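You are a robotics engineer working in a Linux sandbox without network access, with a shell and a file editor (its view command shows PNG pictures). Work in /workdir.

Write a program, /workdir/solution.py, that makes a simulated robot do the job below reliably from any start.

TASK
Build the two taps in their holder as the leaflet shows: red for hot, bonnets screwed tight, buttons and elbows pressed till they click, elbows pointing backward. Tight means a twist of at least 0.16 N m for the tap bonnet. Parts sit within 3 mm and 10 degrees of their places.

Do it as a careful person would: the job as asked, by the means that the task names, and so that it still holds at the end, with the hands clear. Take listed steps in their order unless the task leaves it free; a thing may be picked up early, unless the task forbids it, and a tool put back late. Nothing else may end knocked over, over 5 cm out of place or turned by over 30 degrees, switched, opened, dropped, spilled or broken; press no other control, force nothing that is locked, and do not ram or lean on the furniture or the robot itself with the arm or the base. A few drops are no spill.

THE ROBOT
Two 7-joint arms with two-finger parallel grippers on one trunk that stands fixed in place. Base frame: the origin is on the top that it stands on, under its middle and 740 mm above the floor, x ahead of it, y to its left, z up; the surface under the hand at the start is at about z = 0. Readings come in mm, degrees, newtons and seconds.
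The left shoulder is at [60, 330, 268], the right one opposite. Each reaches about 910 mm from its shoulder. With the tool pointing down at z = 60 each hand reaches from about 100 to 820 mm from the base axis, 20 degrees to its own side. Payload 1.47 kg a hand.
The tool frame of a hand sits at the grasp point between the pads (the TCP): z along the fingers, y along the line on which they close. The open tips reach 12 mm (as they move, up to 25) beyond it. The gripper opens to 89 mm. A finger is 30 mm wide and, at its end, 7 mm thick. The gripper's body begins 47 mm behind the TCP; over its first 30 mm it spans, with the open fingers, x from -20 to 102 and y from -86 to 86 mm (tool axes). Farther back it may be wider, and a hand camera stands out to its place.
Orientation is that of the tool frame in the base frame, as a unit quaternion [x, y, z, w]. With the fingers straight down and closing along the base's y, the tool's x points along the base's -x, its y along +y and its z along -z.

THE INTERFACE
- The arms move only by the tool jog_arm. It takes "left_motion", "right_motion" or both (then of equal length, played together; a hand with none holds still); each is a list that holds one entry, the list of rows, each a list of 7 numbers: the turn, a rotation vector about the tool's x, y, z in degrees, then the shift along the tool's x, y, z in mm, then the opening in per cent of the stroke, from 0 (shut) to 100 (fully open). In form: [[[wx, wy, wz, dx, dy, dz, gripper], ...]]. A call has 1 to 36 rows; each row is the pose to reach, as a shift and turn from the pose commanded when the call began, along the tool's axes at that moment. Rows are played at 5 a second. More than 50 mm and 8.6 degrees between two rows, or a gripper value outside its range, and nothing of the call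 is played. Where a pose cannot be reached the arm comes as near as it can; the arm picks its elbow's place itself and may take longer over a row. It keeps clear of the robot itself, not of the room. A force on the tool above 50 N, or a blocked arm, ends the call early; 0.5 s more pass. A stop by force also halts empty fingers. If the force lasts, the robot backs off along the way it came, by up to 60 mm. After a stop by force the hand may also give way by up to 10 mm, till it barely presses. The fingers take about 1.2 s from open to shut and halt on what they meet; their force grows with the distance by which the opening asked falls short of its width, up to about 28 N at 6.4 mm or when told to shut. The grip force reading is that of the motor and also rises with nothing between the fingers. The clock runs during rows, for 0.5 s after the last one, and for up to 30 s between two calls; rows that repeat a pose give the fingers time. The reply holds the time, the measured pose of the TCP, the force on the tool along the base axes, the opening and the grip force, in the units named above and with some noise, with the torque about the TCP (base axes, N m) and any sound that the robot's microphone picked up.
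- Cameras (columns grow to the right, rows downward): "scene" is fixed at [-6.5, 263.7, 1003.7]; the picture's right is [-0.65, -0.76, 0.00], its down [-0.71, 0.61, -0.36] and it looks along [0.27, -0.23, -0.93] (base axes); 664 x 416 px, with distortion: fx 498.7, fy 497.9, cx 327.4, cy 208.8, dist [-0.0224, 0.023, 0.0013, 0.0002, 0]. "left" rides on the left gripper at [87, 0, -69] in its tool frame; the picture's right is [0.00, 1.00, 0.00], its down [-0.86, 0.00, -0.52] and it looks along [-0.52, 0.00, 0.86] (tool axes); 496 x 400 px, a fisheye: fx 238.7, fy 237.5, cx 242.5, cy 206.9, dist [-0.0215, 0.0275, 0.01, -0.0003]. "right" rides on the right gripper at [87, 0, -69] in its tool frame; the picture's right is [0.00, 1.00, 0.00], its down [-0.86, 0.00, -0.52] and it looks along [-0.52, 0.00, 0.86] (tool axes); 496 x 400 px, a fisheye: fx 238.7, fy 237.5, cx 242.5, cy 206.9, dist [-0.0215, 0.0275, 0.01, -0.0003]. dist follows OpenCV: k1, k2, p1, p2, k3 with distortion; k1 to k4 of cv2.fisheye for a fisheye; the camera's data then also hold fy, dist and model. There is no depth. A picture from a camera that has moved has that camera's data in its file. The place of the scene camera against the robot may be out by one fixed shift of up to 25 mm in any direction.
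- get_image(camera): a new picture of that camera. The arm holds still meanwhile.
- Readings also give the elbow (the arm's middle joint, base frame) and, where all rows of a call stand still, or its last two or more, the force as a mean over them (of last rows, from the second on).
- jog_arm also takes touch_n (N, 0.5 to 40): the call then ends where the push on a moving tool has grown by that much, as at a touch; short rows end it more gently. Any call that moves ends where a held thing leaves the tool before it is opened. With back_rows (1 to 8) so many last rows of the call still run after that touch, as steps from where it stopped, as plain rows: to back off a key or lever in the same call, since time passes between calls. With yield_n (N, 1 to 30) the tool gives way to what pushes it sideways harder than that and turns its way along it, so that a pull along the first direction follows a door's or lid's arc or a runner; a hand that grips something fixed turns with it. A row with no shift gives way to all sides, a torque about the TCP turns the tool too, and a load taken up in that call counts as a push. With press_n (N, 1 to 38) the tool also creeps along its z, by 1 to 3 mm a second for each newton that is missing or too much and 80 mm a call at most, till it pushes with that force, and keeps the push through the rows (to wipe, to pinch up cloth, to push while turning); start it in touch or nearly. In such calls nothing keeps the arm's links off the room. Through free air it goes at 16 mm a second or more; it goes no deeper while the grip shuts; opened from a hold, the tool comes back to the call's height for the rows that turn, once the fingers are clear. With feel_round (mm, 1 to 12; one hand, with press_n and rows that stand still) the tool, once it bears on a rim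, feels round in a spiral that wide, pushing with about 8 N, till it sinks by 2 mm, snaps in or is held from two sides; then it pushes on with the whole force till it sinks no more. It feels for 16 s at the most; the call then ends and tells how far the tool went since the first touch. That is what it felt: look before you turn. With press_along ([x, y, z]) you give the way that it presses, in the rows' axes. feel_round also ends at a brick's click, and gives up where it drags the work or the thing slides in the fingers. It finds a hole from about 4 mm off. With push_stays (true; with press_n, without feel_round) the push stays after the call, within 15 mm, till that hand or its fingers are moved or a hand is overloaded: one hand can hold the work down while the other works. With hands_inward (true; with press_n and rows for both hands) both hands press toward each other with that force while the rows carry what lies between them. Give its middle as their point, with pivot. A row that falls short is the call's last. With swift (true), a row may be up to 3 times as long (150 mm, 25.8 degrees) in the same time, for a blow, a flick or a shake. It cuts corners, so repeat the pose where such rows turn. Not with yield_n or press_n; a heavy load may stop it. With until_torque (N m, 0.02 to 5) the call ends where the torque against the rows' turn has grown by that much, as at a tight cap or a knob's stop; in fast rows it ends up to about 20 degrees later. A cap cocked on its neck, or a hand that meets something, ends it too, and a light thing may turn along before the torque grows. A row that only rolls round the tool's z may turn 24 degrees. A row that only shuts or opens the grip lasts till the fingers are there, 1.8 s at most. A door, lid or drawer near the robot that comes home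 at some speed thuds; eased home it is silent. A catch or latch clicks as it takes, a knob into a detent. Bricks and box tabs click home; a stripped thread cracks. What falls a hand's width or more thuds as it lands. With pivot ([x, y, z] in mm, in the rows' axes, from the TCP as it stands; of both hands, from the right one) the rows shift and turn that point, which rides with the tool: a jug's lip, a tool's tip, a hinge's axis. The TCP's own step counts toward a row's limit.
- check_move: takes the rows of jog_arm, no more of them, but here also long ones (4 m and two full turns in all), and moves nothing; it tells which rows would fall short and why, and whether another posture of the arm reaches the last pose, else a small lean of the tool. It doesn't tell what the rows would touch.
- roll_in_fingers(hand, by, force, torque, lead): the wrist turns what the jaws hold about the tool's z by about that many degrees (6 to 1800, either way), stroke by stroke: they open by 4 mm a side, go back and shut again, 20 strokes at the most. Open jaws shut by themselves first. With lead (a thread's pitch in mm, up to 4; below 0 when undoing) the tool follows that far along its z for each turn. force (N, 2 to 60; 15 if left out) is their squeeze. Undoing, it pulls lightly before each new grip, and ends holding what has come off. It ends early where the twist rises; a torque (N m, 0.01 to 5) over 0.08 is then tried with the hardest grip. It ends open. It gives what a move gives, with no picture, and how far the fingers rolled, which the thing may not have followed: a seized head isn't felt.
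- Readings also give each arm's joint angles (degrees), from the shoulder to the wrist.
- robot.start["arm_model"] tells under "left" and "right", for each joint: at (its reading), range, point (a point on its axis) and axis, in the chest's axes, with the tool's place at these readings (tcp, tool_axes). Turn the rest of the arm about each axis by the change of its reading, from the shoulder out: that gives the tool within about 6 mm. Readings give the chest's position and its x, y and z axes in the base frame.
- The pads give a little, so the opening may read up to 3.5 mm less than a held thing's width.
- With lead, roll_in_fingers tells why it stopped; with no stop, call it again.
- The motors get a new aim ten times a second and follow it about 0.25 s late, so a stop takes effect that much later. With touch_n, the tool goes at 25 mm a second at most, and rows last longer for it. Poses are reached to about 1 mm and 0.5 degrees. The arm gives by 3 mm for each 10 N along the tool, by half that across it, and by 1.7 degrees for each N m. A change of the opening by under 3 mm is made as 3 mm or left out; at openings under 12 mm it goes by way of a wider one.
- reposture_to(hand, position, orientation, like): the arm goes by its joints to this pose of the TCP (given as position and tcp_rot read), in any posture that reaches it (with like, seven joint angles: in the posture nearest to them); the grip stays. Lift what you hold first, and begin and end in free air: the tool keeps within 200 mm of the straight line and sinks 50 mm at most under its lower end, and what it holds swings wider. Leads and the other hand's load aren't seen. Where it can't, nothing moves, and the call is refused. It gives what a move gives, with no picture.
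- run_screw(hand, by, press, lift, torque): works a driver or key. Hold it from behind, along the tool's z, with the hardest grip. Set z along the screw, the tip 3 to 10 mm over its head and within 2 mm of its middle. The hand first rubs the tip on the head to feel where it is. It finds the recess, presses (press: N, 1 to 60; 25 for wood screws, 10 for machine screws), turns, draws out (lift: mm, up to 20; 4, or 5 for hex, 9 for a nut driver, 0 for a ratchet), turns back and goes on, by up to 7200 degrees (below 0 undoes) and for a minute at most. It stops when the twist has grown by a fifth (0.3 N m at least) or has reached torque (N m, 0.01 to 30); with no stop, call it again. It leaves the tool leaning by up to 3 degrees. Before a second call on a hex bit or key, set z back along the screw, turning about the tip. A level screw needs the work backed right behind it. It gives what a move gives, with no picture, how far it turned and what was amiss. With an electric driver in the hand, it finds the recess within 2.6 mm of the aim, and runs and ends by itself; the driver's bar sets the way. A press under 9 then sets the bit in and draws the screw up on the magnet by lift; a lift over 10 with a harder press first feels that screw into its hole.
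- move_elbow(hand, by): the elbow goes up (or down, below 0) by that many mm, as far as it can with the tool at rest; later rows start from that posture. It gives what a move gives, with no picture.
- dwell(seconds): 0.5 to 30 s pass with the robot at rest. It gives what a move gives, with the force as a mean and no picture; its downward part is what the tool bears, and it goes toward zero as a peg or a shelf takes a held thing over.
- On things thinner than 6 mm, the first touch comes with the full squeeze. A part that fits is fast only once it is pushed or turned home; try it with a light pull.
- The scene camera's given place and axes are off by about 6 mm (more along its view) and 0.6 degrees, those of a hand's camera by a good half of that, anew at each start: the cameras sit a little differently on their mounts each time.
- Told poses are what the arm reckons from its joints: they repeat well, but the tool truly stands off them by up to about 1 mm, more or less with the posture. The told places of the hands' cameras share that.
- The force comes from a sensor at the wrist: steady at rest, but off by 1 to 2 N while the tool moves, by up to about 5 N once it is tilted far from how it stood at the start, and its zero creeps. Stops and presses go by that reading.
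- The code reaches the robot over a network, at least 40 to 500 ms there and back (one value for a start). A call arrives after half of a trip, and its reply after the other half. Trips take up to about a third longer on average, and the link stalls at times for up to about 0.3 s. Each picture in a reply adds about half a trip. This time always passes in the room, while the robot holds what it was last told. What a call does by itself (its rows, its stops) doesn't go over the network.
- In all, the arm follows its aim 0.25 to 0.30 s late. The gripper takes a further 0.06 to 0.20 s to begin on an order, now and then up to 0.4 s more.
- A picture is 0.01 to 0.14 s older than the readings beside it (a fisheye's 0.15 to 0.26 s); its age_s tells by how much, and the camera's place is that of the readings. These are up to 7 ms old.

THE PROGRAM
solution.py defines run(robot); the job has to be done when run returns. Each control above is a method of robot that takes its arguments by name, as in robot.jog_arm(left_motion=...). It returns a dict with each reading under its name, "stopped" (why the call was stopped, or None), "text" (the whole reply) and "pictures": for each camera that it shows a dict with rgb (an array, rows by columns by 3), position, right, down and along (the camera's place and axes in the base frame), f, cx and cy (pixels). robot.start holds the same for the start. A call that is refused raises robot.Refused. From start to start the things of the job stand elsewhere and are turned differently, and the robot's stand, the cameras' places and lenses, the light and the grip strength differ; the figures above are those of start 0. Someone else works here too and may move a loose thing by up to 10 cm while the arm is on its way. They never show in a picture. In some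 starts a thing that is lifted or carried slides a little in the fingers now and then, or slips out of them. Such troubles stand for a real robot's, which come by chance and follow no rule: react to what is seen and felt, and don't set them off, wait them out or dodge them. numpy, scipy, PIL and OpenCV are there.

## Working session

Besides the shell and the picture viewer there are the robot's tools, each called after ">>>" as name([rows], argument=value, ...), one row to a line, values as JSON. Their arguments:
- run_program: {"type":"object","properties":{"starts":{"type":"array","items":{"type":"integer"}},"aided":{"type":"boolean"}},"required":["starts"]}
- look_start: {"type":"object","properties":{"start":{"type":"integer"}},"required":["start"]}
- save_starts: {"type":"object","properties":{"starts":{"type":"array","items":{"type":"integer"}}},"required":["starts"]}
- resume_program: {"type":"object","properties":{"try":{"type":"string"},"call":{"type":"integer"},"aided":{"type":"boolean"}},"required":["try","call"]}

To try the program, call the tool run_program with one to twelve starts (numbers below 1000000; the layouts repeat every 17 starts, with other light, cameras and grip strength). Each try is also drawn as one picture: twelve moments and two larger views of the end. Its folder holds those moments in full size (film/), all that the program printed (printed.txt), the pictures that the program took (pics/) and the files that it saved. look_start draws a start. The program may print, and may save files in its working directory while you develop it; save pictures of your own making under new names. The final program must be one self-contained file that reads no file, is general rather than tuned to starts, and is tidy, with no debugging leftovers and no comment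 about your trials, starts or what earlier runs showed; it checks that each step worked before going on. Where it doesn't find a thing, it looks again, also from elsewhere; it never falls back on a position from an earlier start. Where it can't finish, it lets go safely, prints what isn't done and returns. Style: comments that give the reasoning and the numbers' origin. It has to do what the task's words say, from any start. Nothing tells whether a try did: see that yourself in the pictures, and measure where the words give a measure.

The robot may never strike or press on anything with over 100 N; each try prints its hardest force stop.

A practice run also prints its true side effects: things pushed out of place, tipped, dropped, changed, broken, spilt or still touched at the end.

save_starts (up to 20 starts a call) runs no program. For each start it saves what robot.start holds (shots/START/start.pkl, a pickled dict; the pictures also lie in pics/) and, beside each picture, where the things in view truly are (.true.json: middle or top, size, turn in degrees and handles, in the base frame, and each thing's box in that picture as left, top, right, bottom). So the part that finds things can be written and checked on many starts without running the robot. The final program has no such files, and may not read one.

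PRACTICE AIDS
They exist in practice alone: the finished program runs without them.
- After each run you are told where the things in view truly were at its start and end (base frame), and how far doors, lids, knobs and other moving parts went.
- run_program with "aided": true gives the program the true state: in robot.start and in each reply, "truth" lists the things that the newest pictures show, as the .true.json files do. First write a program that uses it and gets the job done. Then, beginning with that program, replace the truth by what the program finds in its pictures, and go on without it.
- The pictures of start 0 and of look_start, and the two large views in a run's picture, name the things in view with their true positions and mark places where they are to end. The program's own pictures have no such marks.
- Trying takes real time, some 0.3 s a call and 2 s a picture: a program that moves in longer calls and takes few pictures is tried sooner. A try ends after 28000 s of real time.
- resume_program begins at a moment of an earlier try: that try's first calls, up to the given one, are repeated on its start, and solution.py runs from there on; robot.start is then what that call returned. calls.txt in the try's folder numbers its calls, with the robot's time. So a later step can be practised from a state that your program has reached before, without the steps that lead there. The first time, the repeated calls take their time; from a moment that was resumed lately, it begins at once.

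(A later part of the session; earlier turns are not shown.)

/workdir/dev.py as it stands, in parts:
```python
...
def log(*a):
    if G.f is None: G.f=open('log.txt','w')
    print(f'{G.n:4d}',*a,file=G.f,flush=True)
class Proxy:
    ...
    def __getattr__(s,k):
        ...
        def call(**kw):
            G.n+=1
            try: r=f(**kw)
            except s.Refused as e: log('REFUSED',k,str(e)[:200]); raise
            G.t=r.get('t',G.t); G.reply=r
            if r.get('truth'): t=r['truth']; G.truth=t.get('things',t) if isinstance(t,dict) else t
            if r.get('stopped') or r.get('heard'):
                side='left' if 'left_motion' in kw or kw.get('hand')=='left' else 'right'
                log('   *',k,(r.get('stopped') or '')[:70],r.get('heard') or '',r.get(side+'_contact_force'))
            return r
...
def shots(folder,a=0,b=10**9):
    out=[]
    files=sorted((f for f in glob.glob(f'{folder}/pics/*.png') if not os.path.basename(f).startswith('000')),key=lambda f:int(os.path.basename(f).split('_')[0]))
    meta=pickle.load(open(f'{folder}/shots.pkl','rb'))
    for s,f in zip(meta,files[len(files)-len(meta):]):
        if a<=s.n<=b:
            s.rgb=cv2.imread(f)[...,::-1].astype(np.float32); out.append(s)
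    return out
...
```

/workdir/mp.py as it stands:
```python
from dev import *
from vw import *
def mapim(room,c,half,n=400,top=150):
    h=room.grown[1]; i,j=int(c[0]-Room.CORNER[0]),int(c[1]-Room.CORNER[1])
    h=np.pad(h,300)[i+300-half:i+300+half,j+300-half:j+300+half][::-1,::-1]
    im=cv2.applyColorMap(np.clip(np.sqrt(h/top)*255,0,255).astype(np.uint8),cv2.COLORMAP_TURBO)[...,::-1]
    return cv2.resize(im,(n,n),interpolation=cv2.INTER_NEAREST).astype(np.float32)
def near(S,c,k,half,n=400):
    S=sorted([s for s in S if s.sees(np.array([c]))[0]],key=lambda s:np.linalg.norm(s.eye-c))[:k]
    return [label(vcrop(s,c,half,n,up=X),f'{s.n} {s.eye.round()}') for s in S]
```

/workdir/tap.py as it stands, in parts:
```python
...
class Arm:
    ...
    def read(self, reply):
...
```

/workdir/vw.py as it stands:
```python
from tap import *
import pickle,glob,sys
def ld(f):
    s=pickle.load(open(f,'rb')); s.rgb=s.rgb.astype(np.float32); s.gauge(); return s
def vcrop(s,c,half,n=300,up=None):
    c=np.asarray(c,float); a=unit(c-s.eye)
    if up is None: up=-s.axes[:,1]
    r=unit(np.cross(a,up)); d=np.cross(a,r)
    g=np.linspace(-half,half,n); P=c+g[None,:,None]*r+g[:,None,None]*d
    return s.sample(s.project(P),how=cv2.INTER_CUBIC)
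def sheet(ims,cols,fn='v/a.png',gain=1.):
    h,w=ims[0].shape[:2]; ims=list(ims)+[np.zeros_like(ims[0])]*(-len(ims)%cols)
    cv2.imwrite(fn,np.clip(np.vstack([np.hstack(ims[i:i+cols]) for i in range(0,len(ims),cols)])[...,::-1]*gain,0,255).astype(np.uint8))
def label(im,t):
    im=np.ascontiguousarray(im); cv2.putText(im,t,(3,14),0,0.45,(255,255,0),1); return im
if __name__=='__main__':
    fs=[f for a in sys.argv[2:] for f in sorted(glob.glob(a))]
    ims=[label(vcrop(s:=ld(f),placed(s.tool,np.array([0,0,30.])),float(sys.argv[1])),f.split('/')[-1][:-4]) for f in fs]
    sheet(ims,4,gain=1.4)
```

```bash
cd /workdir
python3 - <<'E'
s=open('dev.py').read()
s=s.replace("""            if r.get('stopped') or r.get('heard'):""","""            for side in('left','right'):
                e=r.get(side+'_elbow'); q=r.get(side+'_joint angles')
                if e and (e[2]<400 or abs(q[2])>60 or abs(q[6])>172) and (side+'_motion' in kw or kw.get('hand')==side): log('   ELBOW',k,side,e,np.round(q))
            if r.get('stopped') or r.get('heard'):""")
open('dev.py','w').write(s)
E
cat src/40_parts.py src/60_finding.py
```

```text
# ---------------------------------------------------------------- the parts
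#
# All sizes are in mm and were measured in close pictures. The holder's frame lies on the bench midway
# between its sockets, with x pointing backward (away from the labels) and y towards HOT. A part's frame
# lies in the middle of its lower end, with z pointing up when the part is fitted.

SIDES = {"red": 1, "blue": -1}
SPACING = 42.0        # from the middle to each tap
POST = 50.0           # from a tap back to the post that takes its elbow
BOARD = 6.0           # top of the parts board
RAIL = 13.0           # top of the two short rails on it, where the washers lie
PLATE = 10.0          # top of the holder's plate, on which the block's legs come to stand
SOCKET_TOP = 26.0


def rod(radius, low, high, x=0.0, y=0.0):
    """An upright cylinder: its two ends and its radius."""
    return np.array([x, y, low], float), np.array([x, y, high], float), radius


def across(axis):
    """Two unit vectors square to an axis and to each other."""
    first = unit(np.cross(axis, Y if abs(axis[1]) < 0.9 else X))
    return np.array([first, np.cross(axis, first)])


class Shape:
    """A part as a set of cylinders, with the mouths of its bores and the turns in which it comes to rest."""

    def __init__(self, rods, rests, bores=(), coils=0, bulk=()):
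        self.solid, self.coils = () if coils else rods, coils
        self.pieces = [placed(pose(np.c_[across(unit(b - a)).T, unit(b - a)], a), tube(radius, 0, np.linalg.norm(b - a), 1.0))
                       for a, b, radius in rods]
        self.cloud = np.concatenate([*bulk, *self.pieces])
        self.middle, self.height = self.cloud.mean(0), self.cloud[:, 2].max()
        self.rests = [pose(R, -(R @ self.middle) * (1, 1, 0) - (self.cloud @ R[2]).min() * Z) for R in rests]
        self.round = all(not a[:2].any() and not b[:2].any() for a, b, _ in rods)
        self.radius = max(radius for _, _, radius in rods)
        rims = []
        for a, b, radius in rods:
            axis = unit(b - a)
            for share in np.linspace(0, 1, max(coils, 2)):
                rims.append(self.rim(a + share * (b - a), axis, radius, 1, 2 * share - 1))
        self.rims = np.concatenate(rims)
        self.mouths = [self.rim(np.array(middle, float), Z, radius, -1, way) for middle, radius, way in bores]

    @staticmethod
    def rim(middle, axis, radius, outward, upward):
        angle = np.linspace(0, 2 * np.pi, int(2.5 * radius) + 6, endpoint=False)
        out = np.c_[np.cos(angle), np.sin(angle)] @ across(axis)
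        return np.stack([middle + radius * out, np.cross(axis, out), outward * out + upward * axis], 1)

    def edges(self, eyes):
        """For each eye: the edge points (place, direction, way out), which lie on the outline and which are in sight."""
        edges = [np.broadcast_to(rim, (len(eyes), *rim.shape)) for rim in (self.rims, *self.mouths)]
        for a, b, radius in self.solid:
            axis, count = unit(b - a), int(np.linalg.norm(b - a) / 2.5) + 1
            away = eyes - a - np.outer((eyes - a) @ axis, axis)
            near = np.minimum(radius / (np.linalg.norm(away, axis=1, keepdims=True) + 1e-9), 1)
            for way in (1, -1):
                out = (near * unit(away) + way * np.sqrt(1 - near ** 2) * np.cross(axis, unit(away)))[:, None]
                points = a + (b - a) * (np.arange(count)[:, None] + 0.5) / count + radius * out
                edges.append(np.stack(np.broadcast_arrays(points, axis, out), 2))
        edges = np.concatenate(edges, 1)
        return edges, *self.misses(eyes, edges[:, :, 0] + 0.2 * edges[:, :, 2])

    def misses(self, eyes, points):
        """Which rays from the eyes through the points miss the shape altogether, and which do up to their point."""
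        ray = points - eyes[:, None]
        outline, visible = np.ones((2, *ray.shape[:2]), bool)
        for a, b, radius in self.solid:
            # The stretch of each ray between the cylinder's ends, and the stretch within its wall.
            axis, length = unit(b - a), np.linalg.norm(b - a)
            start, rise = ((eyes - a) @ axis)[:, None], ray @ axis + 1e-9
            ends = np.sort([-start / rise, (length - start) / rise], 0)
            flat, offset = ray @ across(axis).T, ((eyes - a) @ across(axis).T)[:, None]
            square = np.sum(flat ** 2, 2) + 1e-9
            nearest = -np.sum(flat * offset, 2) / square
            half = np.sqrt(np.maximum(nearest ** 2 - (np.sum(offset ** 2, 2) - radius ** 2) / square, 0))
            enter, leave = np.maximum(ends[0], nearest - half), np.minimum(ends[1], nearest + half)
            outline &= enter >= leave
            visible &= enter >= np.minimum(leave, 1)
        return outline, visible


UPRIGHT, LYING, UPSIDE_DOWN = np.eye(3), turn(Y, 90), turn(Y, 180)
TAPS = (SPACING, -SPACING)
SHAPES = {
    "seal": Shape([rod(9, 0, 12)], [UPRIGHT, LYING]),
    # A plunger lies on the edge of its disc and the end of its stem.
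    "plunger": Shape([rod(8.5, 0, 5), rod(3, 5, 46)], [UPRIGHT, turn(Y, 97.5)]),
    "spring": Shape([rod(6, 0.5, 13.5)], [UPRIGHT], coils=5),
    "washer": Shape([rod(9, 0, 5)], [UPRIGHT, LYING]),
    "bonnet": Shape([rod(17.3, 0, 23.3)], [UPRIGHT, LYING, UPSIDE_DOWN], [((0, 0, 24), 3.5, 1), ((0, 0, 0), 12.5, -1)]),
    "button": Shape([rod(12, 0, 14)], [UPRIGHT, LYING]),
    # An elbow's nozzle points along its x; it lies on its socket and the nozzle's end, either way round.
    "elbow": Shape([rod(10.5, 0, 13), rod(9, 13, 27), (20 * Z, 20 * Z + 26.5 * X, 4.5)],
                   [LYING @ turn(Z, 76), LYING @ turn(Z, -76), UPRIGHT, UPSIDE_DOWN]),
    # The block has two chambers joined by a web, and behind each a post on a leg, joined to it by a pipe.
    "block": Shape([part for y in TAPS for part in (rod(14.3, 18, 44, 0, y), rod(12.5, 44, 56, 0, y),
                                                    rod(9, 24, 39, POST, y), rod(5.5, 39, 50, POST, y))],
                   [UPRIGHT], [((0, y, 56), 9.65, 1) for y in TAPS],
                   bulk=[box((-4, -SPACING, 22), (4, SPACING, 42), 1)] + [
                       cloud for y in TAPS for cloud in (tube(9, 0, 18, 2, (0, y)), tube(4, 0, 24, 2, (POST, y)),
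                                                         box((0, y - 5, 27), (POST, y + 5, 38), 1))]),
    "chamber": Shape([rod(14.3, 18, 44), rod(12.5, 44, 56)], [UPRIGHT], [((0, 0, 56), 9.65, 1)], bulk=[tube(9, 0, 18, 2)]),
}

# ---------------------------------------------------------------- finding the parts

KINDS = {"orange": ["seal"], "brass": ["washer"], "red": ["plunger", "button", "elbow"],
         "blue": ["plunger", "button", "elbow"]}


class Part:
    """A part: its kind, its colour (white or steel if it has no strong one), its pose and how well that fits."""

    def __init__(self, kind, colour, T, score=0.0):
        self.kind, self.colour, self.T, self.score = kind, colour, T, score
        self.shape = SHAPES[kind]

    @property
    def middle(self):
        return placed(self.T, self.shape.middle)

    @property
    def cloud(self):
        return placed(self.T, self.shape.cloud)

    def end_for_end(self):
        return Part(self.kind, self.colour, self.T @ pose(UPSIDE_DOWN, self.shape.height * Z), self.score)

    def edges(self, eye, among=()):
        """The edge points that show from an eye, among other parts: the outline by its colour, creases by their shading."""
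        edges, outline, visible = (array[0] for array in self.shape.edges(eye[None]))
        for other in among:
            T = np.linalg.inv(other.T) @ self.T
            visible &= other.shape.misses(placed(T, eye[None]), placed(T, edges[None, :, 0] + edges[:, 2]))[1][0]
        drops = outline[:, None, None] * np.array(DROPS.get(self.colour, (0, 0, 0)))
        return np.concatenate([edges, drops], 1)[visible]


def best_views(shots, point, radius, count=6):
    """The nearest pictures that show all round a point."""
    around = point + radius * np.array([X, -X, Y, -Y, 0.5 * Z, -0.3 * Z])
    shots = sorted(shots, key=lambda shot: np.linalg.norm(shot.eye - point))
    return [shot for shot in shots[:3 * count] if unit(shot.eye - point)[2] > 0.55 and shot.sees(around).all()][:count]


def edge_field(shot, colour, window, zoom):
    """Where a part of the colour may have an edge in a window of a picture, with zoom pixels to the millimetre."""
    if colour in HUES:
        # The colour's strength is scaled to run from 0 to 1; blurred as it is, its edge then has a slope of a quarter.
        strength = np.maximum(cv2.GaussianBlur(shot.rgb[window] / shot.cast, (0, 0), 0.8) @ np.float32(DROPS[colour]), 0)
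        most, tint = (cv2.dilate(image, np.ones((7, 7))) for image in (strength, shot.tints([colour], window)))
        return -4 * np.dstack(np.gradient(strength)[::-1]) * (tint / (most + 3))[..., None]
    # White and steel may be lighter or darker than what is behind them, so only an edge's direction counts.
    texture = shot.texture(1.0 if colour == "steel" else 0.6, window)
    field = texture[..., :2] / (texture[..., 2:] + 8 * shot.grain)
    # Wire glints in spots, which tells a coil from the straight edge of something else.
    return field * np.minimum(shot.spots(1.5 * zoom, window) / 1.5, 1)[..., None] if colour == "steel" else field


def match(kind, colour, poses, views, within, step):
    """Of the poses, each shifted on the level by up to within, the one whose edges the pictures bear out best."""
    shape, steps = SHAPES[kind], np.arange(-within, within + 0.01, step)
    offsets = np.array([(x, y, 0) for x in steps for y in steps if np.hypot(x, y) < within + step])
    scores, counts = np.zeros((len(poses), len(offsets))), np.zeros(len(poses))
    middle = placed(poses, shape.middle[None]).mean((0, 1))
    for shot in views:
        edges, outline, visible = shape.edges(placed(np.linalg.inv(poses), shot.eye[None])[:, 0])
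        shows = outline if colour in HUES else visible
        which = np.nonzero(shows)[0]
        uv, _, normal = shot.trace(carried(poses[which], edges[shows]))
        pixels = uv[:, None] + (shot.project(middle + offsets) - shot.project(middle))
        low, high = (np.clip(bound, 0, shot.rgb.shape[1::-1]).astype(int) for bound in (uv.min(0) - 30, uv.max(0) + 30))
        field = edge_field(shot, colour, np.s_[low[1]:high[1], low[0]:high[0]], shot.scale[0] / np.linalg.norm(middle - shot.eye))
        if colour not in HUES:
            normal = np.c_[normal[:, 0] ** 2 - normal[:, 1] ** 2, 2 * normal[:, 0] * normal[:, 1]]
        fits = np.einsum("ijk,ik->ij", shot.sample(pixels - low, field), normal.astype(np.float32))
        scores += np.add.reduceat(fits, np.searchsorted(which, np.arange(len(poses))))
        counts += shows.sum(1)
    # An edge that is not there counts against the pose, so that a larger shape does not win by its size.
    # Few things lie upside down, so that needs more proof.
    gain = scores - (((0.05 if shape.coils else 0.3) + 0.08 * (poses[:, 2, 2] < -0.5)) * counts)[:, None]
    best, offset = np.unravel_index(gain.argmax(), gain.shape)
    return Part(kind, colour, shifted(poses[best], offsets[offset]), scores[best, offset] / counts[best]), gain.max() / len(views)


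def recognise(kinds, colour, place, floors, shots, within=6.0):
    """The part, in one of its resting poses near a place, that fits the pictures best; None if they do not show it."""
    fits = []
    for kind in kinds:
        shape = SHAPES[kind]
        views = best_views(shots, place * (1, 1, 0) + (floors[0] + shape.middle[2]) * Z, shape.radius + 5)
        poses = np.array([pose(turn(Z, yaw), (*place[:2], floor)) @ rest for floor in floors for rest in shape.rests
                          for yaw in ([0] if shape.round and abs(rest[2, 2]) > 0.99 else range(0, 360, 15))])
        if views:
            fits.append(match(kind, colour, poses, views, within, 1.2))
    return max(fits, key=lambda fit: fit[1])[0] if fits else None


def lying_spring(middle, views):
    """The spring that best fits lying near a point. From above, its upper wires are stripes 3.5 mm apart."""
    steps, yaws = np.arange(-18, 18.1, 0.5), np.arange(0, 180, 7.5)
    offsets = np.stack(np.meshgrid(steps, steps, [3.5], indexing="ij"), -1)[:, :, 0]
    waves = np.exp(2j * np.pi / 3.5 * (offsets @ turn(Z, yaws[:, None])[:, :, 0].T))
    stripes = np.zeros(waves.shape)
    for shot in views:
        light = shot.sample(shot.project(middle + offsets), shot.light())
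        light -= cv2.GaussianBlur(light, (0, 0), 4)
        stripes += np.abs(ndimage.gaussian_filter(light[..., None] * waves, (7, 7, 0))) / len(views)
    stripes[np.linalg.norm(offsets, axis=2) > 11] = 0
    i, j, k = np.unravel_index(stripes.argmax(), stripes.shape)
    # The wire's helix runs 5 degrees askew. A standing spring has stripes every way, which counts against it;
    # what is left is 0.03 or more for a lying one and under 0.02 for an edge of something else.
    T = pose(turn(Z, yaws[k] - 5) @ LYING, middle + offsets[i, j] * (1, 1, 0)) @ pose(p=-SHAPES["spring"].middle)
    return Part("spring", "steel", T, 12 * (stripes[i, j, k] - 2.5 * np.median(stripes[i, j])))


def spring_at(place, floors, shots):
    """The spring, standing or lying, that fits a place best; None if the pictures do not show the place."""
    standing = recognise(["spring"], "steel", place, floors, shots, 3.6)
    if standing is None:
        return None
    lying = lying_spring(standing.middle - Z, best_views(shots, standing.middle, 10, 4))
    return lying if lying.score > 0.3 else standing


def block_at(chamber, shots):
    """The whole block, given one of its chambers."""
    views = best_views(shots, chamber.middle, 60, 4) or best_views(shots, chamber.middle, 20, 4)
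    part = chamber
    for yaws, within in ((range(0, 360, 6), 1.2), (np.arange(-4, 4.1), 2.4)):
        yaws = heading(part.T[:3, 0]) + np.array(yaws)
        poses = np.array([pose(turn(Z, yaw), chamber.T[:3, 3]) @ pose(p=y * Y) for yaw in yaws for y in TAPS])
        halves = [match("block", "white", half, views, within, 1.2) for half in np.array_split(poses, 4)]
        part = max(halves, key=lambda fit: fit[1])[0]
    return part


def refine(part, shots, tilt=0.0, rise=0.0, among=()):
    """Fits a part's pose closely, by the edges that other parts do not hide.

    tilt (degrees) and rise (mm) say how freely it may leave the pose it has.
    """
    middle, start = part.middle, part.T
    if part.shape.coils:
        # Thin wire has no edges to speak of, so the search is repeated in finer steps.
        views = best_views(shots, middle, 10) or shots
        return match(part.kind, part.colour, start[None], views, 1.5, 0.3)[0] if abs(start[2, 2]) > 0.9 else lying_spring(middle, views)

    def place(x, shot):
        return pose(turn(x[3:], 1), middle + x[:3]) @ shifted(start, -middle)

    x, agree = adjust(place, lambda eye: part.edges(eye, among), np.array([5, 5, rise, tilt, tilt, 15]) + 0.001, shots, (3, 2, 2))
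< truncated lines 258-272 >
...ow(button, shots):
    """Above 0 if the dark hole that takes the stem is in the button's lower end, as far as either end shows."""
    proof = 0.0
    for shot, (height, out) in itertools.product(shots, ((0, -1), (button.shape.height, 1))):
        face = placed(button.T, ring(height * Z, 8, BRIGHT)[:, 0])
        facing = out * button.T[:3, 2] @ unit(shot.eye - face.mean(0))
        if facing > 0.2 and shot.sees(face).all():
            # From the side the hole is a mere slit, so the darkest spot near the middle stands for it.
            bright = cv2.GaussianBlur(shot.rgb.max(2), (0, 0), 0.7)
            hole, face = (shot.sample(shot.project(points)[None], bright) for points in (placed(button.T, tube(3, height - 1, height + 1, 0.7)), face))
            # It has 0.55 of the face's brightness, against 0.95 on the plain end.
            proof -= out * facing * (0.76 - hole.min() / np.median(face))
    return proof


def plan_views(shots, low, high, levels):
    """Maps of the bench at some heights, 2 mm to a cell: each strong colour, how spotted it is and how dark."""
    axes = [np.arange(a, b, 2.0) for a, b in zip(low, high)]
    grid = np.stack(np.meshgrid(*axes, [0], indexing="ij"), -1)[:, :, 0]
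    total = np.zeros((len(levels), *grid.shape[:2], 7), np.float32)
    for shot in shots:
        window = tuple(slice(*np.searchsorted(axis, middle + np.array([-1.2, 1.2]) * shot.eye[2]))
                       for axis, middle in zip(axes, shot.eye))
        if grid[window].size:
            light = shot.light()
            images = shot.tints(HUES), np.dstack([shot.spots(3 * shot.scale[0] / shot.eye[2]),
                                                  np.percentile(light[:220], 75) - light, np.ones_like(light)])
            for level, z in zip(total, levels):
                points = grid[window] + z * Z
                uv, weight = shot.project(points), shot.sees(points) * np.clip(unit(shot.eye - points)[..., 2] - 0.6, 0, 1)
                level[window] += weight[..., None] * np.dstack([shot.sample(uv, image) for image in images])
    maps = np.moveaxis(total[..., :-1] / (total[..., -1:] + 0.03), -1, 0)
    return grid, dict(zip((*HUES, "spots", "dark"), maps), seen=total[0, ..., -1])


def board_in(shots, grid, dark):
    """The parts board, a dark rectangle of 220 by 190 mm, or None."""
    # What a disc of 70 mm cannot enter is a part at the board's edge.
    inner = ndimage.distance_transform_edt(ndimage.binary_fill_holes(dark)) > 17
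    labels, count = ndimage.label(inner)
    for label in range(1, count + 1):
        middle, size, angle = cv2.minAreaRect(grid[labels == label][:, :2].astype(np.float32))
        if abs(min(size) + 70 - 190) < 15 and abs(max(size) + 70 - 220) < 15:
            first = pose(turn(Z, angle + 90 * (size[1] > size[0])), (*middle, 0))
            corners = np.array([(110, 95, BOARD), (-110, 95, BOARD), (-110, -95, BOARD), (110, -95, BOARD)])
            edges = np.concatenate([line(a, b, np.cross(unit(b - a), Z), -BRIGHT, 20) for a, b in zip(corners, np.roll(corners, -1, 0))])

            def place(x, shot):
                return first @ pose(turn(Z, x[2]), (*x[:2], 0))

            return place(adjust(place, lambda eye: edges, (5, 5, 3), best_views(shots, first[:3, 3], 20), (4, 2))[0], None)
    return None


class Bench:
    """What is known to stand where."""

    def __init__(self, arms):
        # The mast between the arms with its foot and bracket, and the arms' feet with their flanges and plugs.
        # A wall behind the mast keeps the arms in front of it.
        self.fixed = [tube(30, 600, 600, 1.5), tube(50, 48, 48, 1.5), box((-110, -35, 103), (67, 35, 103), 1.5),
                      box((-250, -25, 600), (0, 25, 600), 1.5)]
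        self.fixed += [cloud + arm.foot for arm in arms for cloud in (
            tube(65, 22, 22, 1.5), tube(50, 200, 200, 1.5), box((-100, -40, 70), (-45, 40, 70), 1.5))]
        self.holder = self.board = None
        self.missed = []   # the kinds of the parts that have gone missing, and where they last were
        self.sweeps = 0    # how often the whole bench has been searched for one
        self.tried = []    # the places from which the part that is now wanted was to be taken
        self.clutter, self.rails, self.pegs = [], [], []
        self.loose, self.fitted = [], []
        self.specks = []   # small grey things, which may be springs that were not seen well enough

    def room(self, without=None):
        clouds = self.fixed + self.clutter + self.rails + self.pegs
        clouds += [part.cloud for part in self.loose + self.fitted if part is not without]
        clouds += [tube(3, 10, 10, 1) + speck.T[:3, 3] for speck in self.specks if speck is not without]
        if self.holder is not None:
            # The plate, the tabs by which it is screwed down, and the sockets.
            clouds += [placed(self.holder, cloud) for cloud in (
                box((-49, -84, PLATE), (67, 84, PLATE), 1), box((-12, -104, PLATE), (12, 104, PLATE), 1),
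                *(tube(14, SOCKET_TOP, SOCKET_TOP, 1, (0, y)) for y in TAPS))]
        if self.board is not None:
            clouds.append(placed(self.board, box((-110, -95, BOARD), (110, 95, BOARD), 1)))
        # Till stock is taken, the block counts as the tallest loose part; any part may come to stand on the board.
        tallest = max([SHAPES["bonnet"].height] + [part.shape.height for part in self.loose]) if self.clutter else 56
        return Room(clouds, tallest + BOARD + 4)

    def floors(self, point, margin=12):
        """The heights on which something at a point may stand."""
        heights = [0.0]
        for T, middle, half, top in ((self.board, (0, 0), (110, 95), BOARD), (self.holder, (9, 0), (58, 84), PLATE)):
            if T is not None:
                inside = (half - np.abs(placed(np.linalg.inv(T), point)[:2] - middle)).min()
                heights = [top] if inside > margin else heights + [top] * int(inside > -margin)
        return heights

    def clearings(self, room):
        """Places on the bare bench near the holder with 50 mm free all round, the roomiest first."""
        free = ndimage.distance_transform_edt(room.grown[1] == 0)
        places = np.array([(x, self.holder[1, 3] + y, 0) for x in range(160, 481, 20) for y in range(-400, 401, 20)])
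        width = free.take(room.cells(places)).clip(None, 130) - np.linalg.norm(places - self.holder[:3, 3], axis=1) / 20
        found = []
        for place in places[np.argsort(-width)]:
            if free.take(room.cells(place)) > 50 and all(np.linalg.norm(place - other) > 90 for other in found):
                found.append(place)
        return found

    def candidates(self, kind, colour):
        """The loose parts that may be the one wanted, the likeliest first; one that was tried in vain may be a false sighting."""
        parts = [part for part in self.loose if part.kind == kind and (part.colour == colour or part.colour not in SIDES)]
        specks = [speck for speck in self.specks if speck.kind == kind and speck.score > 0]
        return sorted(parts + specks, key=lambda part: (
            sum(np.linalg.norm(part.middle - place) < 8 for place in self.tried), part in specks, -part.score))

    def forget(self, part):
        self.loose, self.specks = ([other for other in group if other is not part] for group in (self.loose, self.specks))

    def chart(self, shots):
        """Takes stock of the whole bench. The parts lie within 490 mm to either side of the holder."""
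        points = clutter_in(shots)
        leaflet, on_it = leaflet_in(points)
        points = points[~on_it]
        # What the pictures do not cover is kept clear of: the wall 445 mm behind the holder, the bins along it left
        # of the leaflet, cartons there from 630 mm ahead of the robot, and the next workplace's leaflet to either side.
        x, y = self.holder[:2, 3]
        unseen = [box((x + 445, -1000, 2000), (850, 1000, 2000), 2), box((min(x + 395, 630), y + 225, 100), (750, 900, 100), 2),
                  *(box((x + 170, y + side * 560, 280), (750, y + side * 1000, 280), 2) for side in (1, -1))]
        # What is higher than the block, the tallest of the parts, is clutter for sure.
        self.clutter = [leaflet, filled(points[points[:, 2] > 64]), *unseen]
        self.scan(shots, np.array([300, y, 0]), np.array([340, 490]), close=False)
        # Low edges that belong to no part are clutter too.
        parts = spatial.KDTree(np.concatenate([part.cloud[:, :2] for part in self.loose] + [np.zeros((1, 2))]))
        self.clutter.append(filled(points[parts.query(points[:, :2])[0] > 16]))
        things = spatial.KDTree(np.concatenate(self.clutter)[:, :2])
        self.specks = [speck for speck in self.specks if things.query(speck.middle[:2])[0] > 10]

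    def scan(self, shots, middle, half, close):
        """Looks for loose parts within half (x and y) of a point, and takes down what it finds."""
        grid, maps = plan_views(shots, middle[:2] - half, middle[:2] + half, (7, 20, 56))
        local = placed(np.linalg.inv(self.holder), grid)
        local[..., 1] = np.abs(local[..., 1])
        if self.board is None:
            self.board = board_in(shots, grid, (maps["dark"][0] > 0.4) & (np.abs(local[..., :2] - (9, 0)) > (64, 90)).any(-1))
        # Nothing is looked for at the rim of what was seen, nor off the bench, which ends 345 mm in front of
        # the holder and 550 to its right, nor among the things of the next workplace to the left.
        seen, off = maps["seen"] > (0.5 if close else 0.2), grid - self.holder[:3, 3]
        inner = ndimage.binary_erosion(seen, iterations=8) & (off[..., 0] > -345) & (off[..., 1] > -545) & (off[..., 1] < 510)
        taken = ~seen | (np.linalg.norm(local[..., :2] - (0, SPACING), axis=-1) < 16)

        def cells(points):
            return tuple(np.rint((points[..., :2] - grid[0, 0, :2]) / 2).astype(int).clip(0, np.array(taken.shape) - 1).T)

        def take(cloud, margin):
            free = np.ones_like(taken)
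            free[cells(cloud)] = False
            taken[ndimage.distance_transform_edt(free) <= margin / 2] = True

        def peaks(level, least):
            spots = maps["spots"][level]
            top = (spots == ndimage.maximum_filter(spots, 7)) & (spots > least) & inner & ~taken
            return grid[top][np.argsort(-spots[top])]

        take(np.concatenate(self.fixed + self.clutter + [part.cloud for part in self.fitted]), 3)
        label = (np.abs(local[..., :2] - (-34, SPACING)) < (14, 31)).all(-1)
        found = []
        for colour, kinds in KINDS.items():
            labels, count = ndimage.label((maps[colour][:2].max(0) > 0.5) & ~taken & ~(label & (colour in SIDES)))
            for patch in (labels == k + 1 for k in range(count)):
                # The smallest part, a washer on its edge, covers 90 square mm; an elbow, blurred by its height, 1300.
                if 12 < patch.sum() < 400 and inner[patch].any():
                    place = grid[patch].mean(0)
                    part = recognise(kinds, colour, place, self.floors(place) + [RAIL] * (colour == "brass"), shots)
                    if part is not None and part.score > 0.35:
                        found.append(part)
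        if self.board is not None and not self.rails:
            # Rails and pegs are as dark as the board. A rail lies under each washer, a peg 55 mm from it across the board's middle.
            for part in found:
                if part.kind == "washer" and part.T[2, 3] > PLATE + 1:
                    x, y, _ = placed(np.linalg.inv(self.board), part.middle)
                    self.rails.append(placed(self.board, box((x - 15, y - 4, RAIL), (x + 15, y + 4, RAIL), 1)))
                    self.pegs.append(placed(self.board, tube(3.5, 15, 15, 1, (x - 55 * np.sign(x), y))))
        for cloud in [part.cloud for part in found] + self.rails:
            take(cloud, 5)
        # The labels' letters, the screws in the tabs and the corners of plate and board make spots too.
        taken |= label | (np.linalg.norm(local[..., :2] - (0, 97), axis=-1) < 14)
        take(placed(self.holder, np.array([(x, y, 0) for x in (-49, 67) for y in (-84, 84)])), 6)
        if self.board is not None:
            take(placed(self.board, np.array([(x, y, 0) for x in (-110, 110) for y in (-95, 95)])), 6)
        if not self.fitted:
            chambers = [recognise(["chamber"], "white", place, self.floors(place), shots, 12) for place in peaks(2, 2.5)[:25]]
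            chambers = sorted((part for part in chambers if part is not None and part.score > 0.45), key=lambda part: -part.score)
            blocks = [block_at(chamber, shots) for chamber in chambers[:2]]
            if blocks and max(block.score for block in blocks) > 0.35:
                found.append(max(blocks, key=lambda block: block.score))
                take(found[-1].cloud, 8)
        for place in peaks(1, 2.5):
            if not taken[cells(place)]:
                # A lying bonnet makes spots only at its corners, 21 mm from its middle.
                part = recognise(["bonnet"], "white", place, self.floors(place), shots, 21)
                if part is not None and part.score > 0.5 and not taken[cells(part.middle)]:
                    found.append(part)
                    take(part.cloud, 6)
        specks = []
        take(np.concatenate(self.clutter), 10)
        for place in peaks(0, 1.8):
            part = None if taken[cells(place)] else spring_at(place, self.floors(place), shots)
            on_peg = any(np.linalg.norm((peg.mean(0) - place)[:2]) < 6 for peg in self.pegs)
            if part is not None and part.score > (0.5 if on_peg else 0.3):
                found.append(part)
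                take(part.cloud, 4)
            elif part is not None:
                # From afar a spring on the grey bench is no more than a speck; on the dark board it mostly stands out.
                likely = 0 if close or on_peg else 0.3 if max(self.floors(place, 0)) else 1
                specks.append(Part("spring", "steel", pose(p=place + max(self.floors(place, 0)) * Z),
                                   likely * (part.score + 0.1 * maps["spots"][0][cells(place)])))

        def same_place(a, b):
            return np.linalg.norm((a.middle - b.middle)[:2]) < 12

        # Close pictures show their middle well. Elsewhere they are no better than those before, and a miss proves nothing.
        known = [part for part in self.loose if not close or np.linalg.norm((part.middle - middle)[:2]) > 45]
        found = [new for new in found if not any(same_place(old, new) and old.kind != new.kind and old.score > new.score for old in known)]
        self.loose = [old for old in known if not any(same_place(old, new) for new in found)] + found
        self.specks = [speck for speck in [old for old in self.specks if not inner[cells(old.middle)]] + specks
                       if not any(same_place(speck, part) for part in self.loose)]
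```

```bash
cd /workdir; for s in 342 343 345 346 353; do echo "--- $s"; awk '/DROP/{n=NR} {a[NR]=$0} END{for(i=n-1;i<=NR && i<n+12;i++) print a[i]}' runs/044_start$s/log.txt | cut -c1-140; done; grep -B8 -A3 "does not go in" runs/044_start349/log.txt | cut -c1-150 | grep -v '\*' | head -30
```

```text
--- 342
1166  picked left lean 40 w 2.4 width 12.4 grip at [-12.8   0.   23.8]
1173 DROP ('spring', 'blue') [321.3  77.5 132.7]
1176 TROUBLE in travel dropped
1177  let go at [  0.4  -5.9 102.8] F [ 0.   0.5 -1.5] w 0.0
1199  search [297.5  24.4 103. ] [('washer', array([374., 285.,  15.])), ('washer', array([374., 225.,  15.])), ('button', array([509., 262.
1215  inspect left spring [359.9  85.6   6.5] GONE
1230  inspect left spring [459.5 138.4   7. ] GONE
1248  search [359.9  85.6   6.5] [('washer', array([374., 285.,  15.])), ('button', array([509., 262.,   7.])), ('bonnet', array([ 245., -32
1262  inspect left spring [471.9 257.6   7. ] GONE
1278  inspect right spring [219.9 -62.4   7. ] GONE
1295  inspect left spring [367.9  39.6   7. ] GONE
1311  inspect left spring [349.9 -36.4  17. ] GONE
1426  search None [('washer', array([374., 225.,  15.])), ('washer', array([374., 285.,  15.])), ('elbow', array([ 322., -161.,   10.])), ('
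--- 343
 784  picked right lean 0 w 5.0 width 6.1 grip at [ 0.   0.  29.8]
 787 DROP ('plunger', 'blue') [236.6  52.7  98.2]
 790 TROUBLE in travel dropped
 791  let go at [-27.4  -7.3  62.8] F [ 0.3  0.3 -0.1] w 0.0
 815  search [270.7  22.5  63.1] [('elbow', array([ 473., -272.,   10.])), ('elbow', array([ 405., -346.,   10.])), ('bonnet', array([ 363.,
 930  search None [('spring', array([ 355., -103.,    6.])), ('washer', array([375., 224.,  15.])), ('washer', array([375., 284.,  15.])), (
 951  search [-30.1 165.1   0. ] [('spring', array([ 355., -103.,    6.])), ('washer', array([375., 224.,  15.])), ('washer', array([375., 2
 973  search [ -30.1 -164.9    0. ] [('spring', array([ 355., -103.,    6.])), ('washer', array([375., 224.,  15.])), ('washer', array([375.
 973 TROUBLE in find it was not found
1088  search None [('washer', array([375., 224.,  15.])), ('washer', array([375., 284.,  15.])), ('button', array([369., 178.,   7.])), ('el
1109  search [-30.1 165.1   0. ] [('washer', array([375., 224.,  15.])), ('washer', array([375., 284.,  15.])), ('button', array([369., 178.
1131  search [ -30.1 -164.9    0. ] [('washer', array([375., 224.,  15.])), ('washer', array([375., 284.,  15.])), ('button', array([369., 1
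1131 TROUBLE in find it was not found
--- 345
 190  picked right lean 0 w 5.0 width 8.2 grip at [-0.2  0.  18.7]
 192 DROP ('block', 'white') [ 429.7 -275.4  109.1]
 195 TROUBLE in travel dropped
 196  let go at [ 129.8 -261.6   56.8] F [-0.1 -0.4 -0.2] w 0.0
 219  search [ 428.8 -230.8   57.1] [('seal', array([214.,   2.,   6.])), ('seal', array([425., 137.,   6.])), ('washer', array([374., 226.,
 335  search None [('bonnet', array([ 526., -226.,   17.])), ('seal', array([213.,   2.,   6.])), ('seal', array([425., 137.,   6.])), ('was
 356  search [-29.9 165.1   0. ] [('bonnet', array([ 526., -226.,   17.])), ('seal', array([213.,   2.,   6.])), ('seal', array([425., 137.,
 378  search [ -30.1 -164.9    0. ] [('bonnet', array([ 526., -226.,   17.])), ('seal', array([213.,   2.,   6.])), ('seal', array([425., 13
 378 TROUBLE in find it was not found
 493  search None [('bonnet', array([ 526., -226.,   17.])), ('seal', array([213.,   2.,   6.])), ('seal', array([426., 137.,   6.])), ('was
 514  search [-29.9 165.1   0. ] [('bonnet', array([ 526., -226.,   17.])), ('seal', array([213.,   2.,   6.])), ('seal', array([426., 137.,
 536  search [ -30.1 -164.9    0. ] [('bonnet', array([ 526., -226.,   17.])), ('seal', array([213.,   2.,   6.])), ('seal', array([426., 13
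 536 TROUBLE in find it was not found
--- 346


  94 cal right 9 [-5.1 -0.4  1.8  0.1  0.3  0.1  0.2] [297.  -70.3   0.6]
 154 cal left 9 [ 1.5  0.4  0.5  0.1 -0.1 -0.3 -0.3] [297.1 -70.7   0.2]
 167 found ['blocw', 'bonnw', 'bonnw', 'buttb', 'buttr', 'elbob', 'elbor', 'plunb', 'plunr', 'sealo', 'sealo', 'washb', 'washb'] [0.33, 0.4]
 167 ==== 0 block white t212 cpu23
 185  inspect left block [ 233.5 -301.2   34.5] score 0.73 moved [ 0.7  0.8 -0.3] true-est [1.  0.6 0.3] tilt 0/0
 193  picked left lean 0 w 5.0 width 8.0 grip at [-0.2  0.  19.4]
 198    * jog_arm stopped in row 5 (left hand): the held thing left the tool; the comman  [-0.2, 0.5, -0.1]
 198 TROUBLE in move it slipped out of the fingers
 199  let go at [ 0.1  0.5 55.8] F [-0.3  0.4 -0.1] w 0.0
 214  look block block [ 0.  0. 10.] [0. 0. 0.] part [-0.5  0.3  9.9] rot [-0.1  0.1 -0.3] score 0.22 true-est [-11.2   0.4  16.9] tilt 24/0
 214  NOT SEATED
--- 353
 192  picked right lean -30 w 4.5 width 7.9 grip at [ 1.3  0.  19.7]
 194 DROP ('block', 'white') [ 150.7 -190.6  110.4]
 197 TROUBLE in travel dropped
 198  let go at [-140.1  -73.9   61.7] F [-0.6  0.3  0.1] w 0.0
 221  search [ 158.3 -144.5   61.2] [('seal', array([498., 158.,   6.])), ('washer', array([376., 124.,  15.])), ('washer', array([376., 184
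 331  search None [('seal', array([173., -28.,   6.])), ('seal', array([497., 158.,   6.])), ('washer', array([376., 124.,  15.])), ('washer
 352  search [-29.9 165.1   0. ] [('seal', array([173., -28.,   6.])), ('seal', array([497., 158.,   6.])), ('washer', array([376., 124.,  1
 374  search [ -30.1 -164.9    0. ] [('seal', array([173., -28.,   6.])), ('seal', array([497., 158.,   6.])), ('washer', array([376., 124.,
 374 TROUBLE in find it was not found
 485  search None [('seal', array([173., -27.,   6.])), ('seal', array([498., 158.,   6.])), ('washer', array([376., 124.,  15.])), ('washer
 506  search [-29.9 165.1   0. ] [('seal', array([173., -27.,   6.])), ('seal', array([498., 158.,   6.])), ('washer', array([376., 124.,  1
 528  search [ -30.1 -164.9    0. ] [('seal', array([173., -27.,   6.])), ('seal', array([498., 158.,   6.])), ('washer', array([376., 124.,
 528 TROUBLE in find it was not found
1250 TROUBLE in insert the bonnet does not go in
1260  let go at [  29.4 -195.4   17.6] F [ 0.1  0.2 -0.8] w 33.8
1263  put down [326.4 -66.1  17. ]
1283  inspect right bonnet [338.  -65.4  17. ] score 0.61 moved [ 1.3 -0.5  0.9] true-est [ 0.4  0.8 -1. ] tilt 90/90
--
1355 TROUBLE in insert the bonnet does not go in
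1363  let go at [  28.2 -196.3   17.5] F [-0.6 -0.3  0.5] w 33.8
1366  put down [327.7 -66.5  18. ]
1384  inspect right bonnet [339.3 -65.8  18. ] score 0.73 moved [-0.3 -0.9 -0.4] true-est [ 0.4  0.7 -0.6] tilt 90/90
```

```bash
cd /workdir; cat > t343.py <<'E'
from mp import *
ims=[]
for s,c,a,b,h in((343,(262,2,16),790,930,45),(346,(310,-70,40),199,330,85),(345,(490,-230,20),196,335,110),(353,(158,-144,20),198,335,130),(342,(297,72,70),1177,1430,45)):
    S=shots(f'runs/044_start{s}',a,b); ims+=near(S,np.array(c,float),5,h,330)
sheet(ims,5,gain=1.3)
E
python3 t343.py; sed -n 14,30p runs/044_start346/log.txt | cut -c1-170
```

```text
 365  search [-29.9 165.1   0. ] [('seal', array([ 458., -113.,    6.])), ('washer', array([396., 115.,  15.])), ('washer', array([395., 175.,  15.])), ('button', array([
 388  search [ -29.9 -164.9    0. ] [('seal', array([ 458., -113.,    6.])), ('washer', array([396., 115.,  15.])), ('washer', array([395., 175.,  15.])), ('button', arra
 388 TROUBLE in find it was not found
 499  search None [('seal', array([125., 167.,   6.])), ('seal', array([ 458., -112.,    6.])), ('seal', array([620., 185.,   6.])), ('washer', array([395., 175.,  15.]))
 520  search [-29.9 165.1   0. ] [('seal', array([ 458., -112.,    6.])), ('seal', array([620., 185.,   6.])), ('washer', array([395., 175.,  15.])), ('washer', array([39
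 543  search [ -29.9 -164.9    0. ] [('seal', array([ 458., -112.,    6.])), ('seal', array([620., 185.,   6.])), ('washer', array([395., 175.,  15.])), ('washer', array(
 543 TROUBLE in find it was not found
 653  search None [('seal', array([126., 168.,   6.])), ('seal', array([ 458., -112.,    6.])), ('seal', array([620., 185.,   6.])), ('washer', array([396., 116.,  15.]))
 674  search [-29.9 165.1   0. ] [('seal', array([ 458., -112.,    6.])), ('seal', array([620., 185.,   6.])), ('washer', array([396., 116.,  15.])), ('washer', array([39
 697  search [ -29.9 -164.9    0. ] [('seal', array([ 458., -112.,    6.])), ('seal', array([620., 185.,   6.])), ('washer', array([396., 116.,  15.])), ('washer', array(
 697 TROUBLE in find it was not found
 807  search None [('seal', array([620., 185.,   6.])), ('seal', array([126., 167.,   6.])), ('seal', array([ 458., -112.,    6.])), ('washer', array([395., 175.,  15.]))
 828  search [-29.9 165.1   0. ] [('seal', array([620., 185.,   6.])), ('seal', array([ 458., -112.,    6.])), ('washer', array([395., 175.,  15.])), ('washer', array([39
 851  search [ -29.9 -164.9    0. ] [('seal', array([620., 185.,   6.])), ('seal', array([ 458., -112.,    6.])), ('washer', array([395., 175.,  15.])), ('washer', array(
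 851 TROUBLE in find it was not found
 961  search None [('seal', array([125., 167.,   6.])), ('seal', array([ 458., -113.,    6.])), ('seal', array([620., 185.,   6.])), ('washer', array([395., 175.,  15.]))
 982  search [-29.9 165.1   0. ] [('seal', array([ 458., -113.,    6.])), ('seal', array([620., 185.,   6.])), ('washer', array([395., 175.,  15.])), ('washer', array([39
```

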